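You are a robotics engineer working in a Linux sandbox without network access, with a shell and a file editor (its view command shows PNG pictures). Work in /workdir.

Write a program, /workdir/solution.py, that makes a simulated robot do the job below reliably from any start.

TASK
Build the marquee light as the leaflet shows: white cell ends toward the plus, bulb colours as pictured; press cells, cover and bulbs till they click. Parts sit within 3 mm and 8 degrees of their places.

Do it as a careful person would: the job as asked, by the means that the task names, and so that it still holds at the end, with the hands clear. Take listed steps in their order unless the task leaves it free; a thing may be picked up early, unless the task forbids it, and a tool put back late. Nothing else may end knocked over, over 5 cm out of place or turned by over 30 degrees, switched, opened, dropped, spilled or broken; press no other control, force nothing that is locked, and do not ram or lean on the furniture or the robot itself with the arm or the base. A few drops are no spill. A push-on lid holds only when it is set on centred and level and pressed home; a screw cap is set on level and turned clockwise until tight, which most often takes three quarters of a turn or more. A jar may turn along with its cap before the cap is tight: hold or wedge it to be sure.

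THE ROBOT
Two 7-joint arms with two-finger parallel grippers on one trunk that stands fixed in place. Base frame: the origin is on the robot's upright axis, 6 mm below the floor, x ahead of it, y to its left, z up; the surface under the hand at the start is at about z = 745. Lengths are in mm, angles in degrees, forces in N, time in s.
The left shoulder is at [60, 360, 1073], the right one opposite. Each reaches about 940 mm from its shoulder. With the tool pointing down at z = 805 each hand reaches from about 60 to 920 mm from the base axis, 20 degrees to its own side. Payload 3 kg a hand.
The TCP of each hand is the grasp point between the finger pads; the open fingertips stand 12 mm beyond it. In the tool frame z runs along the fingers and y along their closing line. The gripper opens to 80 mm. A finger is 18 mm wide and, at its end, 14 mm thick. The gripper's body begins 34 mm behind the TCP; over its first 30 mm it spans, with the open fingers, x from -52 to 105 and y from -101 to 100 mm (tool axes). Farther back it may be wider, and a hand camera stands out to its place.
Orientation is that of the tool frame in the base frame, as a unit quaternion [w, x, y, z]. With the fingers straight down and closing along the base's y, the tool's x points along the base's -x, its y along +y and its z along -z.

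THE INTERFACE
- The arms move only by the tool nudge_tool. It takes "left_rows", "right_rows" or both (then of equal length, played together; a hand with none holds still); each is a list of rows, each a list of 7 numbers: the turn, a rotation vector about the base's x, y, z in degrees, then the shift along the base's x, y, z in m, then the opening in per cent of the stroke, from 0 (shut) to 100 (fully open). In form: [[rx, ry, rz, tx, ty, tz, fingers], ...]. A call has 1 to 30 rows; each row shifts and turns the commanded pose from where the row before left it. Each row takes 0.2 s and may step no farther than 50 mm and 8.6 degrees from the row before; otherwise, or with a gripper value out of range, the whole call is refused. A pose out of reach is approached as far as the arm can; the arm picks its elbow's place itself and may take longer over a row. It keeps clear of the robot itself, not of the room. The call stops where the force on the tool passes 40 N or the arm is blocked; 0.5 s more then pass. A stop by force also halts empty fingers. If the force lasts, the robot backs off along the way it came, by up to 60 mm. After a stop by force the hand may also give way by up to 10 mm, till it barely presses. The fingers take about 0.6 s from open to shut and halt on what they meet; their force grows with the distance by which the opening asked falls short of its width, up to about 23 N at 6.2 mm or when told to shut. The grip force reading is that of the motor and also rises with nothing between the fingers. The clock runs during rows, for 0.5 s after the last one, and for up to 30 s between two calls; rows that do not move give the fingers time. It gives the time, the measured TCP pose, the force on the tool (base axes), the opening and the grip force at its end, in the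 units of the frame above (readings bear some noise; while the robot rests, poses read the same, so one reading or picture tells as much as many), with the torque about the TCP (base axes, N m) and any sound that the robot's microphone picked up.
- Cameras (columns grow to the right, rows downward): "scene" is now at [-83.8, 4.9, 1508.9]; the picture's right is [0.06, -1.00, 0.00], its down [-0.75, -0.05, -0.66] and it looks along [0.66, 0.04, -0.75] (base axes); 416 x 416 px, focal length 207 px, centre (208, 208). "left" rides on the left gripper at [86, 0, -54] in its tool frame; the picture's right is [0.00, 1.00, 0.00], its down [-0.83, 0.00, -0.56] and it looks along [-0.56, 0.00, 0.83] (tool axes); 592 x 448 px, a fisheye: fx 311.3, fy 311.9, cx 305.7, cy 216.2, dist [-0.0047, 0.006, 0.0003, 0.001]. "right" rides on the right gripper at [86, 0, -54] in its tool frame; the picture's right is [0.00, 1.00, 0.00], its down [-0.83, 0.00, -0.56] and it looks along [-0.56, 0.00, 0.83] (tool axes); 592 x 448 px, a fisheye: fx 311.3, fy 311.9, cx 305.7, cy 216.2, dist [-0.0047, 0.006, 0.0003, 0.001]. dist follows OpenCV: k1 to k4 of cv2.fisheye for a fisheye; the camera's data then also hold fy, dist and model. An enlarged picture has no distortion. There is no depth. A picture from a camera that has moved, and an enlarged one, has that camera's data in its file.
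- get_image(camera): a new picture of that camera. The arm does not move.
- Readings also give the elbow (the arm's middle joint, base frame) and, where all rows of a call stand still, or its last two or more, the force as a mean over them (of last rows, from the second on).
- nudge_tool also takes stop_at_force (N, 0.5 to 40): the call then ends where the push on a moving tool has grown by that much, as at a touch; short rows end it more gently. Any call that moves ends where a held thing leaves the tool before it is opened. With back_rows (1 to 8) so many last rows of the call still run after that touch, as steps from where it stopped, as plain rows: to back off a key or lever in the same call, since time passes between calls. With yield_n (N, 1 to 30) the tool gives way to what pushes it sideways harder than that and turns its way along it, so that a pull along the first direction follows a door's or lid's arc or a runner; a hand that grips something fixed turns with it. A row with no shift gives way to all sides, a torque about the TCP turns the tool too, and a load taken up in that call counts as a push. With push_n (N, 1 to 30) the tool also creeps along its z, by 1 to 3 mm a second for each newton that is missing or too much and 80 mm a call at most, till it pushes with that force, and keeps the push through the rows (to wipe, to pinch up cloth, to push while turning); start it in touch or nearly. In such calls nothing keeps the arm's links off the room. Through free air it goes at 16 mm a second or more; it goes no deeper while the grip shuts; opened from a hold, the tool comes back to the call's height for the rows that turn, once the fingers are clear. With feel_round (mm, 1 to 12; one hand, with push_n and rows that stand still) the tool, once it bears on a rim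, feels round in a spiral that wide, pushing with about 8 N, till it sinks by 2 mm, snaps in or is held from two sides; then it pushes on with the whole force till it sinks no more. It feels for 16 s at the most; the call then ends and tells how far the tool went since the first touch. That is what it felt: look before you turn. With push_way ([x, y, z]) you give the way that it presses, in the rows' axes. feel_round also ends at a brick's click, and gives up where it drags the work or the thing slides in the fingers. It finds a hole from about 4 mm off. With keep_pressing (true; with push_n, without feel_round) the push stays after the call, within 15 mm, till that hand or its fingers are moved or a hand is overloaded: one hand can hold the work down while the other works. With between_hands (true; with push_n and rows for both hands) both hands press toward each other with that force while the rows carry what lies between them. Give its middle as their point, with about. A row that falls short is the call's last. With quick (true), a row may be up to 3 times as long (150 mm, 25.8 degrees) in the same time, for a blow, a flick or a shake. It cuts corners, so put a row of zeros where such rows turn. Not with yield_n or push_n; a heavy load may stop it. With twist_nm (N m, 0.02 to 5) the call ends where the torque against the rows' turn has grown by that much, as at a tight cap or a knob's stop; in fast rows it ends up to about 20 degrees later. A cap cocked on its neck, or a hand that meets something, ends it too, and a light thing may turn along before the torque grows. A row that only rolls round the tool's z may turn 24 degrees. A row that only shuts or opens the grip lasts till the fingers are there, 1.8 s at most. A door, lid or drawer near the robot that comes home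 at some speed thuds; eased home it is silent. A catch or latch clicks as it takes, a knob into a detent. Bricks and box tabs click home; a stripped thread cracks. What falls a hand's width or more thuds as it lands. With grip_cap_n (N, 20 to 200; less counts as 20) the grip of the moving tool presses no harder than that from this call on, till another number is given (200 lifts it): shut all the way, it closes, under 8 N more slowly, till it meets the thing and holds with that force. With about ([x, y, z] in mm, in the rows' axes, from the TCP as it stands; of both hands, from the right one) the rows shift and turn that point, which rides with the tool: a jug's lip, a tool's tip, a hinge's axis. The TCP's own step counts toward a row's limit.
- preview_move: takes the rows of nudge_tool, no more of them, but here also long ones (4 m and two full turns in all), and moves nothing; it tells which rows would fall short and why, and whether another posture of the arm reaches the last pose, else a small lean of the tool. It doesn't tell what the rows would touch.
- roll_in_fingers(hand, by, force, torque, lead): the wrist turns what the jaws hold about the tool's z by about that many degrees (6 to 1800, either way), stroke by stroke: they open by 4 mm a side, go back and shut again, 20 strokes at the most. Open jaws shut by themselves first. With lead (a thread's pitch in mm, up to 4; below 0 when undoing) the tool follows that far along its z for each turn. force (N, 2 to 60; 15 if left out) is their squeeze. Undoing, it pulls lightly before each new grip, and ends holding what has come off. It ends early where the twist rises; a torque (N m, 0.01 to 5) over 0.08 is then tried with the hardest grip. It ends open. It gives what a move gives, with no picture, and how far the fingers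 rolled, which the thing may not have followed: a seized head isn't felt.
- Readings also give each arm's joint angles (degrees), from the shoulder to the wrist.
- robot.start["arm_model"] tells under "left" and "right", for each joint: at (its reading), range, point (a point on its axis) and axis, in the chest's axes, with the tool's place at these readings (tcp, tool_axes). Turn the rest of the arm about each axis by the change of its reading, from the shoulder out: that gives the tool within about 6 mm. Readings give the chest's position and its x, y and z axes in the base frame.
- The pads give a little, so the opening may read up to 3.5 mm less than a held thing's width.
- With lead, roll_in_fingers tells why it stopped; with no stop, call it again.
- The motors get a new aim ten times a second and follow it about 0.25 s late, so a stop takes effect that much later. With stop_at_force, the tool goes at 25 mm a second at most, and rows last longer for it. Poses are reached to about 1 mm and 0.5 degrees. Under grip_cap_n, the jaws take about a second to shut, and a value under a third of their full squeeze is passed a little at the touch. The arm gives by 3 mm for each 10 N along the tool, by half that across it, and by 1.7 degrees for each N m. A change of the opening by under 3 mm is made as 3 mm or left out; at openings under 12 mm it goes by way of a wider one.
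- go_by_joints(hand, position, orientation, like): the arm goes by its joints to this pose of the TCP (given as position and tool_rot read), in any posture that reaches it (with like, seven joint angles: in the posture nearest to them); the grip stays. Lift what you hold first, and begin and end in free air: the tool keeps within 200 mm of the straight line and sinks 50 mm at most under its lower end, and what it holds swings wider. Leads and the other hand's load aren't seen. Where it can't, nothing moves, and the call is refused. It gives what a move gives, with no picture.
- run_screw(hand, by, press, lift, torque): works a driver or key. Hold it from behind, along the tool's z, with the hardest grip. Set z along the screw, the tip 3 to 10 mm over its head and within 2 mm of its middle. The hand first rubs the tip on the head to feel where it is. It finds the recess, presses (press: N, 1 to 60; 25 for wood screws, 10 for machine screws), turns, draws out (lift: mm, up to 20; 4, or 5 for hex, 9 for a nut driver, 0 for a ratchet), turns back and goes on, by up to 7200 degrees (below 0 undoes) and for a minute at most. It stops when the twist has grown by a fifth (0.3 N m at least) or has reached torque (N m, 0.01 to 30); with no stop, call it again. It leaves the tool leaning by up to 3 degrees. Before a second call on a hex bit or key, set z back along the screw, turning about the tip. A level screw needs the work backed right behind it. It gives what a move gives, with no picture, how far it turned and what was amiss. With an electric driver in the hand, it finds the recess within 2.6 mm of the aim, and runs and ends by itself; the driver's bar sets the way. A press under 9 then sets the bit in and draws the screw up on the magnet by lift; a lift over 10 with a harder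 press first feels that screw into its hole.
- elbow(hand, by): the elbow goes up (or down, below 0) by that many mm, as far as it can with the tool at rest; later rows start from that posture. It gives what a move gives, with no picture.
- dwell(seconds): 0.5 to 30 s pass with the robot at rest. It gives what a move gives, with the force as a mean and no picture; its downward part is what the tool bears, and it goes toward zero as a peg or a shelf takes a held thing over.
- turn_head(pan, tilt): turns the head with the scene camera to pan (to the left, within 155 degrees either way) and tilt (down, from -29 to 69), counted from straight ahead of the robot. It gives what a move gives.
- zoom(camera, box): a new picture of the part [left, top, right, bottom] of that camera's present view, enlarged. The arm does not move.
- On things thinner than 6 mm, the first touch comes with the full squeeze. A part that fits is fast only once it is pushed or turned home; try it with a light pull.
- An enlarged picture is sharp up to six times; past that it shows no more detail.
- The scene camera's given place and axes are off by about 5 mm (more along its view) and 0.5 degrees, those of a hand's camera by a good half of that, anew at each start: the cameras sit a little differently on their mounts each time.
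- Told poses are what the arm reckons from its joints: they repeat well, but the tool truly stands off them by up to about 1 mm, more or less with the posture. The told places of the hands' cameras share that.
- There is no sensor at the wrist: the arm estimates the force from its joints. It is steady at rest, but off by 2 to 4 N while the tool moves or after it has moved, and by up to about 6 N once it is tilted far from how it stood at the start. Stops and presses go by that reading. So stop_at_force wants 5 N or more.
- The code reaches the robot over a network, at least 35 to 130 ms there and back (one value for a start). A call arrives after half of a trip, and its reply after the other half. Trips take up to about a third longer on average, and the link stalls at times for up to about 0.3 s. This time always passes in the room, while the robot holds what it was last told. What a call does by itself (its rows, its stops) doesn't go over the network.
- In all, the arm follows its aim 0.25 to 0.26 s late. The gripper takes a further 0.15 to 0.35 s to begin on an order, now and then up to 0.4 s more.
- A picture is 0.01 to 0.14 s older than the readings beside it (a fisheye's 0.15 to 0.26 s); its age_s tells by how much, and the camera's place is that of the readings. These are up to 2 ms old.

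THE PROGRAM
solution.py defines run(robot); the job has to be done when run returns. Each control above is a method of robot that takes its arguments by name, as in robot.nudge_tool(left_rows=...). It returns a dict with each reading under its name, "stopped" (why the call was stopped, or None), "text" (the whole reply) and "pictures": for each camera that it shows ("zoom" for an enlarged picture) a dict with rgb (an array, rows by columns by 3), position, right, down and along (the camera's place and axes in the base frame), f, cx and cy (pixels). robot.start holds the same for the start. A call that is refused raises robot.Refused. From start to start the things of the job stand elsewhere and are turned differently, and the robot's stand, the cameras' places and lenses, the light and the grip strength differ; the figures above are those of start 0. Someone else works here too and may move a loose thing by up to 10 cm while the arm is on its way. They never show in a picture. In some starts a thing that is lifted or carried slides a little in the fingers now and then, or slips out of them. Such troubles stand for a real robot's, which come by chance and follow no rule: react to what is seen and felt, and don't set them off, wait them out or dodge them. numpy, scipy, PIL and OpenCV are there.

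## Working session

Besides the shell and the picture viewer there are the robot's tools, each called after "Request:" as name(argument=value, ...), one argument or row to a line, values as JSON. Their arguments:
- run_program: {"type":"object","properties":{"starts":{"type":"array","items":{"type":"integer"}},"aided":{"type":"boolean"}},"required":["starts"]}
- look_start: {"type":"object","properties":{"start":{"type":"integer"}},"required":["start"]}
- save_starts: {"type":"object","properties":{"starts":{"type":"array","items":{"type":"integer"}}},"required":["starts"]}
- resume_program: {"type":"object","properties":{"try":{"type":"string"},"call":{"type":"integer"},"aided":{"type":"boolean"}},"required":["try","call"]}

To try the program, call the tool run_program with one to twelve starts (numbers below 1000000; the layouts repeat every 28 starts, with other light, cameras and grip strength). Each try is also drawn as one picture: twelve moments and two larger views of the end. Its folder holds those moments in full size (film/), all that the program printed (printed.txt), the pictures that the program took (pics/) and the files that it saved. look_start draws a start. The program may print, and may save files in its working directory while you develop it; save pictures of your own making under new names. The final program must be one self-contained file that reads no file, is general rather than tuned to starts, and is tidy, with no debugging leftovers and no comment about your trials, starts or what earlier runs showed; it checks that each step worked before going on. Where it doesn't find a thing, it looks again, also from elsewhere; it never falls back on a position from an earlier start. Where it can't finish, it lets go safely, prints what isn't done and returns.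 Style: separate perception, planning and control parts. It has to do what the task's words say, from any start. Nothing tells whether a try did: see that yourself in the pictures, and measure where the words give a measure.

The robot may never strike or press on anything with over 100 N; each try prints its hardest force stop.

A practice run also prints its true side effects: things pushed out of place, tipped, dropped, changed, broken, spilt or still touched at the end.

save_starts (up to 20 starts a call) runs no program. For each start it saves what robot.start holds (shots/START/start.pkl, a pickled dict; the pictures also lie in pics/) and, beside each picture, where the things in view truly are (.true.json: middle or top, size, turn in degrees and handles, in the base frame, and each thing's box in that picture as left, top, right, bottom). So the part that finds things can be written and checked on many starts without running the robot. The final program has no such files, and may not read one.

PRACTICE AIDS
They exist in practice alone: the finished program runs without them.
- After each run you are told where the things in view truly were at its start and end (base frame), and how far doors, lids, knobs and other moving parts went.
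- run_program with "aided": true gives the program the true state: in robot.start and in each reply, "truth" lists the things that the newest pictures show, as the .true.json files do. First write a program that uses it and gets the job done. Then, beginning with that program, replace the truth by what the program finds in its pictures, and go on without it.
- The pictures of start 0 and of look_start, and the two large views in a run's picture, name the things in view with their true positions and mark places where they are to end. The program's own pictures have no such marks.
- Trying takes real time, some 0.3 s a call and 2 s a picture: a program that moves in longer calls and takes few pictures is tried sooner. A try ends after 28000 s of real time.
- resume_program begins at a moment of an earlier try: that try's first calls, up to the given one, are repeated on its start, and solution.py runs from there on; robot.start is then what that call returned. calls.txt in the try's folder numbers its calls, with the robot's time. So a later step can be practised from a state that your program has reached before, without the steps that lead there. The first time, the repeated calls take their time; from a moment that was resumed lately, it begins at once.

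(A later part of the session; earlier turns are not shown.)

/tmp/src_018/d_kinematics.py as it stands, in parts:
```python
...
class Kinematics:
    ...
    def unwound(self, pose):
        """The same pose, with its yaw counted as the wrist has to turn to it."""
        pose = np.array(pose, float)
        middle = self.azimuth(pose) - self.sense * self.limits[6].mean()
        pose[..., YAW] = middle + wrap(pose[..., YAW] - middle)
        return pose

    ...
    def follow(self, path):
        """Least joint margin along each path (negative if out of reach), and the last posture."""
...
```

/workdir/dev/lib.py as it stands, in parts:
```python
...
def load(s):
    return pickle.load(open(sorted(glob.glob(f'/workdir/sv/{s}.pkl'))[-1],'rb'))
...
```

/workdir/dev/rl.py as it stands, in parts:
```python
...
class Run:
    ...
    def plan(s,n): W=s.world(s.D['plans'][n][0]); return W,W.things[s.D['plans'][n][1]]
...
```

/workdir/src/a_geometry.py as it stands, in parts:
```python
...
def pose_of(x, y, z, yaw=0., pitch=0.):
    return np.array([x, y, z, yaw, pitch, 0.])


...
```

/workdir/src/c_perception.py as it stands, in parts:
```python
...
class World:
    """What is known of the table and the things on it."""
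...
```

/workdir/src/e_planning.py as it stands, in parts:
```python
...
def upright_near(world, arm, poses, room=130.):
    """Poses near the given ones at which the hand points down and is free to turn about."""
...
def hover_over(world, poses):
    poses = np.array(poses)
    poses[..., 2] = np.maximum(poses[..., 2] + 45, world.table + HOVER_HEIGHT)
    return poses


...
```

View /workdir/v/a.png

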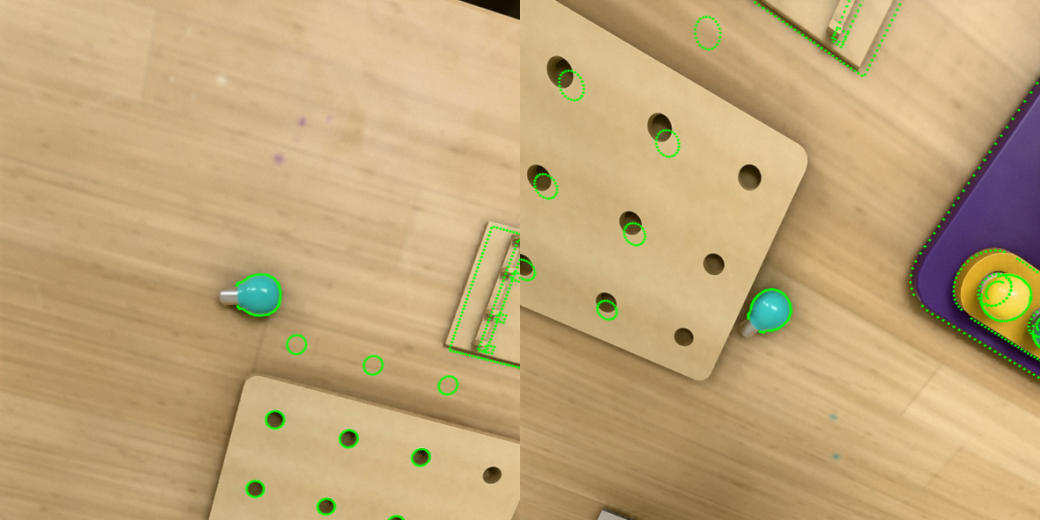

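```bash
cd /workdir/dev && cat > t44.py <<'E'
from rl import *
R=Run('025_start60'); W,th=R.plan(13); arm=R.arms[0]; print(arm.limits.T, arm.pivots.round(), sep='\n')
for z in (748,762):
 for yaw,pitch in ((180,0),(180,22),(180,36),(180,45),(180,50),(180,54),(180,60),(0,-12),(0,-24),(0,-29),(160,50),(140,50)):
    rs=np.arange(780,960,2.); T=np.array([pose_of(*arm.shoulder+[r,0],z,yaw,pitch) for r in rs]); U=arm.unwound(T); W0=World(W.board.pose); W0.table=z-17
    st,hv=upright_near(W0,arm,U),hover_over(W0,U); M,J=arm.follow([st,hv,U]); ok=np.flatnonzero(M>2); i=ok.max() if len(ok) else 0
    print(z,yaw,pitch,rs[i],J[i].round(),J[max(i-5,0),3].round())
E
python3 t44.py; ls ../shots | wc -l; ls ../shots/5 ../shots/5/pics; python3 -c "
import json;d=json.load(open('/workdir/shots/5/pics/000_scene.true.json'));print(type(d),len(d)); print(str(d)[:600])"
```

```text
[[-164.  -99. -164.    6. -164.  -33. -209.]
 [ 164.   99.  164.  174.  164.  179.  119.]]
[[  60.  360. 1073.]
 [  60.  360. 1073.]
 [-111.  263. 1320.]
 [ -54.  293. 1372.]
 [ 282.  477. 1284.]
 [ 282.  477. 1284.]
 [ 359.  519. 1177.]]
748 180 0 792.0 [   0.   77.   -0.   41.    0.   62. -180.] 51.0
748 180 22 858.0 [   0.   85.   -0.   33.    0.   40. -180.] 47.0
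748 180 36 880.0 [   0.   89.   -0.   33.    0.   22. -180.] 47.0
748 180 45 886.0 [   0.   92.   -0.   32.    0.   11. -180.] 46.0
748 180 50 884.0 [   0.   92.   -0.   36.    0.    3. -180.] 47.0
748 180 54 882.0 [   0.   93.   -0.   36.    0.   -3. -180.] 47.0
748 180 60 876.0 [  -0.   95.   -0.   36.   -0.  -11. -180.] 47.0
748 0 -12 834.0 [ 0. 84. -0. 32.  0. 52. -0.] 46.0
748 0 -24 862.0 [ 0. 85. -0. 34.  0. 37. -0.] 47.0
748 0 -29 872.0 [ 0. 88. -0. 31.  0. 32. -0.] 46.0
748 160 50 780.0 [ -30.   74.   38.   88.    2.  -15. -232.] 88.0
748 140 50 780.0 [ -36.   75.   46.   84.   22.    6. -271.] 84.0
762 180 0 794.0 [   0.   76.   -0.   41.    0.   63. -180.] 51.0
762 180 22 862.0 [   0.   85.   -0.   31.    0.   42. -180.] 46.0
762 180 36 884.0 [   0.   87.   -0.   34.    0.   23. -180.] 47.0
762 180 45 890.0 [   0.   90.   -0.   34.    0.   11. -180.] 47.0
762 180 50 890.0 [   0.   91.   -0.   34.    0.    5. -180.] 47.0
762 180 54 888.0 [   0.   92.   -0.   35.    0.   -1. -180.] 47.0
762 180 60 882.0 [  -0.   94.   -0.   36.   -0.  -10. -180.] 47.0
762 0 -12 838.0 [ 0. 85. -0. 28.  0. 55. -0.] 45.0
762 0 -24 866.0 [ 0. 85. -0. 32.  0. 39. -0.] 46.0
762 0 -29 876.0 [ 0. 88. -0. 30.  0. 34. -0.] 45.0
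762 160 50 780.0 [ -30.   72.   39.   90.    4.  -15. -233.] 90.0
762 140 50 780.0 [ -36.   72.   45.   85.   24.    6. -272.] 85.0
28
../shots/5:
pics
start.pkl

../shots/5/pics:
000_left.json
000_left.png
000_left.true.json
000_right.json
000_right.png
000_right.true.json
000_scene.json
000_scene.png
000_scene.true.json
<class 'dict'> 2
{'time_s': 0.0, 'things': [{'name': 'marquee board', 'centre': [559.0, 341.0, 756.0], 'size': [252.0, 228.0, 30.0], 'yaw': -152.0, 'tilt': 0, 'foot_top_z': [741.0, 771.0], 'box': [172, 207, 211, 241]}, {'name': 'gold numeral one', 'centre': [514.0, 713.0, 747.0], 'size': [58.0, 166.0, 12.0], 'yaw': 165.0, 'tilt': 0, 'foot_top_z': [741.0, 753.0], 'box': [125, 211, 147, 224]}, {'name': 'gold numeral five', 'centre': [697.0, 677.0, 747.0], 'size': [112.0, 165.0, 12.0], 'yaw': -148.0, 'tilt': 0, 'foot_top_z': [741.0, 753.0], 'box': [144, 197, 160, 206]}, {'name': 'pink globe bulb', 'centre': [848.
```

Request:
save_starts(
  starts=[200,201,202,203,204,205,206,207,208,209,210,211,212,213,214,215,216,217,218,219],
)

```text
shots/200: start.pkl, pics/000_scene.true.json, pics/000_right.true.json, pics/000_left.true.json
shots/201: start.pkl, pics/000_scene.true.json, pics/000_right.true.json, pics/000_left.true.json
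shots/202: start.pkl, pics/000_scene.true.json, pics/000_right.true.json, pics/000_left.true.json
shots/203: start.pkl, pics/000_scene.true.json, pics/000_right.true.json, pics/000_left.true.json
shots/204: start.pkl, pics/000_scene.true.json, pics/000_right.true.json, pics/000_left.true.json
shots/205: start.pkl, pics/000_scene.true.json, pics/000_right.true.json, pics/000_left.true.json
shots/206: start.pkl, pics/000_scene.true.json, pics/000_right.true.json, pics/000_left.true.json
shots/207: start.pkl, pics/000_scene.true.json, pics/000_right.true.json, pics/000_left.true.json
shots/208: start.pkl, pics/000_scene.true.json, pics/000_right.true.json, pics/000_left.true.json
shots/209: start.pkl, pics/000_scene.true.json, pics/000_right.true.json, pics/000_left.true.json
shots/210: start.pkl, pics/000_scene.true.json, pics/000_right.true.json, pics/000_left.true.json
shots/211: start.pkl, pics/000_scene.true.json, pics/000_right.true.json, pics/000_left.true.json
shots/212: start.pkl, pics/000_scene.true.json, pics/000_right.true.json, pics/000_left.true.json
shots/213: start.pkl, pics/000_scene.true.json, pics/000_right.true.json, pics/000_left.true.json
shots/214: start.pkl, pics/000_scene.true.json, pics/000_right.true.json, pics/000_left.true.json
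shots/215: start.pkl, pics/000_scene.true.json, pics/000_right.true.json, pics/000_left.true.json
shots/216: start.pkl, pics/000_scene.true.json, pics/000_right.true.json, pics/000_left.true.json
shots/217: start.pkl, pics/000_scene.true.json, pics/000_right.true.json, pics/000_left.true.json
shots/218: start.pkl, pics/000_scene.true.json, pics/000_right.true.json, pics/000_left.true.json
shots/219: start.pkl, pics/000_scene.true.json, pics/000_right.true.json, pics/000_left.true.json
```

```bash
cd /workdir && wc -l src/*.py && cat src/a_geometry.py src/b_models.py
```

```text
  102 src/a_geometry.py
  252 src/b_models.py
  636 src/c_perception.py
   97 src/d_kinematics.py
  375 src/e_planning.py
  170 src/f_control.py
  355 src/g_job.py
 1987 total
"""Builds the marquee light: two cells, their cover, two numerals and twelve bulbs.

The file has five parts: models (geometry of the kit and of the hand), perception,
planning, control and the job itself.  Lengths are in mm, angles in degrees.
A pose is an array [x, y, z, yaw, pitch, roll]; most functions also take stacks of poses.
"""
import re
from contextlib import suppress
from copy import copy
from dataclasses import dataclass, field, replace
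from functools import lru_cache
from itertools import product

import cv2
import numpy as np
from scipy import ndimage
from scipy.spatial.transform import Rotation

# ======================================================================================
# Models: geometry
# ======================================================================================

YAW, PITCH, ROLL = 3, 4, 5
UP = np.array([0., 0., 1., 0., 0., 0.])
FINGERS_DOWN = np.diag([-1., 1., -1.])


def wrap(angle):
    return (angle + 180.) % 360. - 180.


def heading(vector):
    return np.degrees(np.arctan2(vector[..., 1], vector[..., 0]))


def direction(angle):
    return np.stack([np.cos(np.radians(angle)), np.sin(np.radians(angle))], -1)


def length(vector):
    return np.linalg.norm(vector, axis=-1)


def unit(vector):
    return vector / np.maximum(length(vector), 1e-9)[..., None]


def ramp(value, zero, one):
    return np.clip((value - zero) / (one - zero), 0, 1)


def pose_of(x, y, z, yaw=0., pitch=0.):
    return np.array([x, y, z, yaw, pitch, 0.])


def axes(pose):
    """Rotation of a pose: yaw about the upright axis, then roll about x, then pitch (x dips) about y."""
    turns = Rotation.from_euler('ZXY', pose[..., [YAW, ROLL, PITCH]].reshape(-1, 3), degrees=True)
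    return turns.as_matrix().reshape(*pose.shape[:-1], 3, 3)


def angles(turn):
    """Yaw, pitch and roll of a rotation matrix."""
    return np.degrees(np.stack([np.arctan2(-turn[..., 0, 1], turn[..., 1, 1]),
                                np.arctan2(-turn[..., 2, 0], turn[..., 2, 2]),
                                np.arcsin(np.clip(turn[..., 2, 1], -1, 1))], -1))


def level(pose):
    return pose * np.array([1., 1., 1., 1., 0., 0.])


def tool_axes(pose):
    """The fingers point down at pitch 0; a positive pitch lifts the camera's side."""
    return axes(pose) @ FINGERS_DOWN


def to_world(pose, points):
    return points @ np.swapaxes(axes(pose), -1, -2) + pose[..., None, :3]


def to_local(pose, points):
    return (points - pose[:3]) @ axes(pose)


def carried(pose, old, new):
    """Where `pose` ends when it is fixed to a frame that moves from `old` to `new`."""
    turn = axes(new) @ np.swapaxes(axes(old), -1, -2)
    offset = turn @ (pose - old)[..., :3, None]
    return np.concatenate([new[..., :3] + offset[..., 0], angles(turn @ axes(pose))], -1)


def difference(pose, other):
    return np.concatenate([(pose - other)[..., :3], wrap(pose - other)[..., 3:]], -1)


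def arc(centre, radius, start=0, end=360, count=25):
    return np.asarray(centre) + radius * direction(np.linspace(start, end, count))


def at_height(points, z):
    return np.column_stack([points, np.broadcast_to(z, len(points))])


# ======================================================================================
# Models: visible edges.  Each gives points and tangents, with its paint to their left.
# ======================================================================================

def resample(loop, spacing):
    """Evenly spaced points and their tangents along a closed polygon."""
    sides = np.roll(loop, -1, 0) - loop
    ends = np.cumsum(length(sides))
    stations = np.arange(spacing / 2, ends[-1], spacing)
    index = np.searchsorted(ends, stations)
    tangents = unit(sides)[index]
    return (loop + sides)[index] - (ends[index] - stations)[:, None] * tangents, tangents


def faces_eye(points, tangents, eye):
    return ((eye - points) * np.cross(tangents, UP[:3])).sum(1) > 0


class Prism:
    """Silhouette of an upright prism over a counter-clockwise outline."""

    def __init__(self, paint, outline, foot, top, spacing):
        self.paint, self.foot, self.top = paint, foot, top
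        self.points, self.tangents = resample(at_height(outline, 0), spacing)

    def edges(self, eye):
        heights = np.where(faces_eye(self.points, self.tangents, eye), self.foot, self.top)
        yield self.paint, at_height(self.points[:, :2], heights), self.tangents


class Rims:
    """Level circles at which a top face ends; a negative radius is a hole."""

    def __init__(self, paint, centres, radius, height, whole=False):
        angles = np.arange(0, 360, 15)
        self.paint, self.whole = paint, whole
        self.points = at_height(np.vstack([c + abs(radius) * direction(angles) for c in centres]), height)
        self.tangents = at_height(np.tile(np.sign(radius) * direction(angles + 90), (len(centres), 1)), 0)

    def edges(self, eye):
        sharp = self.whole | ~faces_eye(self.points, self.tangents, eye)
        yield self.paint, self.points[sharp], self.tangents[sharp]


class Turned:
    """Silhouette of convex sections round the x axis, each a paint and a list of (x, radius)."""

    def __init__(self, *sections):
        ring = direction(np.arange(0, 360, 7.5))
        self.sections = [(paint, np.array([[x, *(r * d)] for x, r in profile for d in ring]))
                         for paint, profile in sections]

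    def edges(self, eye):
        ahead = unit(-eye)
        right = unit(np.cross(ahead, [.1, 1, .2]))
        frame = np.array([right, np.cross(right, ahead), ahead]).T

        def flat(points):
            rays = (points - eye) @ frame
            return (length(eye) * rays[:, :2] / rays[:, 2:]).astype(np.float32)

        hulls = [cloud[cv2.convexHull(flat(cloud), returnPoints=False).ravel()] for _, cloud in self.sections]
        for (paint, _), hull in zip(self.sections, hulls):
            points, tangents = resample(hull, 1.2)
            others = [flat(other) for other in hulls if other is not hull]
            outside = [all(cv2.pointPolygonTest(other, spot.tolist(), True) < -.3 for other in others)
                       for spot in flat(points)]
            if paint:
                yield paint, points[outside], tangents[outside]


class Band:
    """The visible half of a circle round the x axis, with the paint on its -x side."""

    def __init__(self, paint, x, radius):
        self.paint = paint
        self.normals = np.insert(direction(np.arange(0, 360, 7.5)), 0, 0, 1)
        self.points = radius * self.normals + [x, 0, 0]

    def edges(self, eye):
        front = (unit(eye - self.points) * self.normals).sum(1) > .25
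        yield self.paint, self.points[front], np.cross(self.normals[front], [1, 0, 0])


# ======================================================================================
# Models: the kit
# ======================================================================================

def rectangle(half_x, half_y, corner=0., centre=(0, 0)):
    quarters = zip([(1, 1), (-1, 1), (-1, -1), (1, -1)], range(0, 360, 90))
    return np.vstack([arc(centre + np.multiply(sign, [half_x - corner, half_y - corner]), corner,
                          start, start + 90, 5 if corner else 1) for sign, start in quarters])


def block(centre, half_x, half_y, top, corner=0., bevel=0.):
    """An obstacle that stands up to `top`, with rounded upright corners and top edges."""
    return [*centre, half_x, half_y, top, corner, bevel]


@dataclass(eq=False)
class Kind:
    name: str
    count: int
    patches: list           # (paint, outline, holes) as seen from above
    top: float              # height over the origin at which those patches seem to lie
    edges: list
    blocks: list
    rest: float = 0.        # height of the origin over what the thing lies on
    symmetry: int = 360
    depth: float = 0.       # how far it sinks into its seat
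    catch: float = 0.       # height over the seat from which it has to be pressed till it clicks

    def __post_init__(self):
        self.outline = np.vstack([outline for _, outline, _ in self.patches])
        self.blocks = np.array(self.blocks, float)
        self.size = length(np.abs(self.blocks[:, :2]) + self.blocks[:, 2:4]).max()
        self.paint = self.patches[0][0]
        self.middle = at_height([self.patches[0][1].mean(0)], self.top)


@dataclass(eq=False)
class Thing:
    kind: Kind
    pose: np.ndarray
    seat: np.ndarray = None                         # its place in the board's frame, once fitted
    home: bool = False                              # whether it has clicked there
    failed: list = field(default_factory=list)      # tool poses at which taking it went wrong

    @property
    def standing(self):
        return self.pose[PITCH] > 60


SOCKET_COLOURS = {
    (-72, 86): 'pink', (-72, 43): 'yellow', (-72, -1): 'teal', (-72, -44): 'pink',
    (14, 86): 'pink', (51, 86): 'teal', (88, 86): 'yellow', (15, 34): 'yellow',
    (62.2, 36.9): 'teal', (85, -2.6): 'pink', (59.5, -40.4): 'yellow', (13.2, -33): 'teal'}
SOCKETS = np.array(list(SOCKET_COLOURS))
BOARD_TOP, SOCKET_TOP, CLIP_TOP, CLIP_Y = 16., 30., 27., -90.2
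GLOBE_RADIUS, LYING_PITCH, GLOBE_OVER_HOLE = 11., 16., 12.
ONE_MIDDLE, FIVE_MIDDLE = np.array([-72., 21.]), np.array([42., -1.])
ONE_OUTLINE = np.array([(-90, -62), (-54, -62), (-54, 104), (-90, 104), (-112, 85), (-112, 62), (-90, 70)])
FIVE_OUTLINE = np.vstack([
    arc((88, 86), 18, -90, 90), [(-4, 104)], arc((14, 34), 18, 180, 308), arc(FIVE_MIDDLE, 25, 128, -132),
    arc((13.2, -33), 18, 48, 228), arc(FIVE_MIDDLE, 61, -132, 99.4, 40), [(32, 68)]])
RACK_HOLES = 47. * np.array(list(product((-1.5, -.5, .5, 1.5), (-1, 0, 1))))
CRADLE_POSTS = np.array(list(product((-30, -11.7, 11.7, 30), (-18, 18))))
GLOBE_PROFILE = [(-11.1, 0), (-10.8, 2.8), (-9.5, 6.6), (-7.5, 8.9), (-4, 10.7),
                 (0, 11.1), (3, 10.9), (6, 10), (10, 7.6)]


def numeral(name, outline, sockets, middle):
    outline, holes = outline - middle, sockets - middle
    border, along = resample(outline, 7)
    inset = border + 5 * along[:, ::-1] * [-1, 1]
    return Kind(name, 1, [('gold', outline, [arc(hole, 7) for hole in holes])], 8,
                [Prism('glossy gold', outline, .5, 12, 2.5), Rims('bright', holes, -8.6, 12, whole=True)],
                [block(c, 5.5, 5.5, 12, 5.5) for c in inset] + [block(c, 18, 18, 12, 18) for c in holes],
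                depth=SOCKET_TOP - BOARD_TOP)


def numeral_face(kind, place=(0, 0, 0)):
    """The outline of a numeral's top, which shows better on the dark board than its foot does."""
    return Prism('glossy gold', kind.outline + place[:2], place[2] + 12, place[2] + 12, 3)


def bulb(colour):
    body = Turned((colour, GLOBE_PROFILE), (colour, [(9, 7.2), (12.2, 7.2)]), (None, [(12, 4.5), (24, 4.5)]))
    return Kind(f'{colour} bulb', 4, [(colour, arc((0, 0), 11.3), [])], 0, [body],
                [block((0, 0), 11, 11, 11, 11, 11), block((14, 0), 11, 5.5, 2, 3, 3)],
                rest=GLOBE_RADIUS, symmetry=1, depth=12, catch=2)


def socket_rims(sockets):
    return [Rims('bright', sockets, 7.9, SOCKET_TOP - .6), Rims('bright', sockets, -5.1, SOCKET_TOP - .4)]


BOARD = Kind('board', 1, [('purple', rectangle(126, 114, 20), [arc(s, 8) for s in SOCKETS])], BOARD_TOP,
             [Prism('purple', rectangle(126, 114, 20), 4, BOARD_TOP - .4, 4), *socket_rims(SOCKETS)],
             [block((0, 0), 126, 114, BOARD_TOP, 20), *(block(s, 8, 8, SOCKET_TOP, 8) for s in SOCKETS),
              *(block((x, CLIP_Y), half, 10.5, CLIP_TOP) for x, half in ((-50, 8), (0, 16), (50, 8)))])
ONE = numeral('numeral one', ONE_OUTLINE, SOCKETS[:4], ONE_MIDDLE)
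FIVE = numeral('numeral five', FIVE_OUTLINE, SOCKETS[4:], FIVE_MIDDLE)
COVER = Kind('cover', 1, [('pink', rectangle(61.8, 14.7), [])], 10,
             [Prism('pink', rectangle(61.7, 14.6), .3, 19.2, 2),
              Rims('glossy gold', [(x, 0) for x in range(-40, 41, 20)], 4.2, 19.3, whole=True)],
             [block((0, 0), 61.8, 14.7, 19)], symmetry=180, depth=CLIP_TOP - BOARD_TOP, catch=3)
CELL = Kind('cell', 2, [('teal', rectangle(17, 7, centre=(-8, 0)), []),
                        ('grey', rectangle(6.5, 7, centre=(16.5, 0)), [])], 0,
            [Turned(('teal', [(-24.7, 6.8), (9, 6.8)]), ('grey', [(9, 7), (23.3, 7)])), Band('teal', 9, 7)],
            [block((0, 0), 25, 7, 7, 4, 4)], rest=7, depth=CLIP_TOP - BOARD_TOP, catch=6)
BULBS = [bulb(colour) for colour in ('pink', 'yellow', 'teal')]
RACK = Kind('rack', 1, [('shade', rectangle(96, 73, 6), [rectangle(95.5, 72.5, 6)]),
                        *(('shade', arc(hole, 5.5), []) for hole in RACK_HOLES)], 14,
            [Rims('bright', RACK_HOLES, -5.5, 14, whole=True)], [block((0, 0), 95, 72, 14, 6)], symmetry=180)
CRADLE = Kind('cradle', 1, [('shade', rectangle(37.5, 37.5), [rectangle(34.5, 34.5)]),
                            *(('shade', rectangle(32, 4.5, centre=(0, y)), []) for y in (-18, 18))], 5, [],
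              [block((0, 0), 36, 36, 4), *(block((0, y), 32, 2.5, 7) for y in (-18, 18)),
               *(block(post, 2, 2.5, 14) for post in CRADLE_POSTS)], symmetry=180)
PARTS, HOLDERS = [FIVE, ONE, COVER, CELL, *BULBS], [RACK, CRADLE]

# The leaflet's steps: each kind of part with its seats, as poses in the board's frame.
STEPS = [
    (CELL, [pose_of(x, CLIP_Y, BOARD_TOP + CELL.rest) for x in (-28.9, 28.9)]),
    (COVER, [pose_of(0, CLIP_Y, BOARD_TOP)]),
    (FIVE, [pose_of(*FIVE_MIDDLE, BOARD_TOP)]),
    (ONE, [pose_of(*ONE_MIDDLE, BOARD_TOP)]),
    *((kind, [pose_of(*socket, SOCKET_TOP + GLOBE_OVER_HOLE, pitch=90)
              for socket, colour in SOCKET_COLOURS.items() if colour == kind.paint]) for kind in BULBS)]


# ======================================================================================
# Models: the hand, in the tool frame
# ======================================================================================

FULL_OPENING, FINGER_HALF_WIDTH, FINGERTIP = 80., 8.7, 12.
CAMERA_PLACE = np.array([86., 0., -54.])
CAMERA_AXES = np.array([(0, 1, 0), (-.827, 0, -.562), (-.562, 0, .827)]).T
# Side view of one finger as (distance outward from its pad, z).
FINGER_PROFILE = np.array([(-1, 12), (13, 12), (16, -7), (37, -28), (44, -45), (14, -45), (16, -26), (-1, -8)])
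PAD_EDGES = np.array([[(8.7, 2, 9.3), (8.7, 7, 9.3)], [(8.7, 9.55, 7), (8.7, 9.55, -4)],
                      [(7, 8.35, -5.7), (-7, 8.35, -5.7)], [(-8.65, 7, -5.7), (-8.65, 2, -5.7)]])


@lru_cache(maxsize=None)
def hand_points():
    """Points on the shut hand, and how each moves as it opens."""
    outline = [(0, 12), (4.5, 12), (9, 12), (14, 12), (14, 7), (14.5, 2), (15.5, -3), (16, -7), (22, -14), (30, -21),
               (37, -28), (0, 5), (0, -3), (-3, 9)]
    fingers = [(x, side * y, z, side / 2) for side in (-1, 1) for y, z in outline
               for x in np.linspace(-FINGER_HALF_WIDTH, FINGER_HALF_WIDTH, 4)]
    slabs = [(102, [(-31, -50), (-20, -37), (0, -37), (20, -37), (31, -50)]),
             (15, [(-40, -48), (-52, -48), (-52, -62), (-52, -76), (-52, -89)]),
             (12, [(70, -56), (83, -51), (95, -48.5), (101, -57), (107.5, -66.5), (100, -80)])]
    body = [(x, y, z, 0) for half, corners in slabs for x, z in corners
            for y in np.linspace(-half, half, 2 + half // 7)]
    flange = [(*spot, z, 0) for radius, z in ((45, -100), (55, -140), (65, -180))
              for spot in arc((0, 0), radius, 0, 330, 12)]
    points = np.array(fingers + body + flange)
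    return points[:, :3], np.outer(points[:, 3], [0, 1, 0])


def finger_edges(width):
    """Sharp edges of the open pads as (points, tangents), the lighter side to their left."""
    points, tangents = [], []
    for side, ends in product((-1, 1), PAD_EDGES):
        start, end = (ends + [0, width / 2, 0]) * [1, side, 1]
        points += list(np.linspace(start, end, 10))
        tangents += [side * unit(end - start)] * 10
    return np.array(points), np.array(tangents)
```

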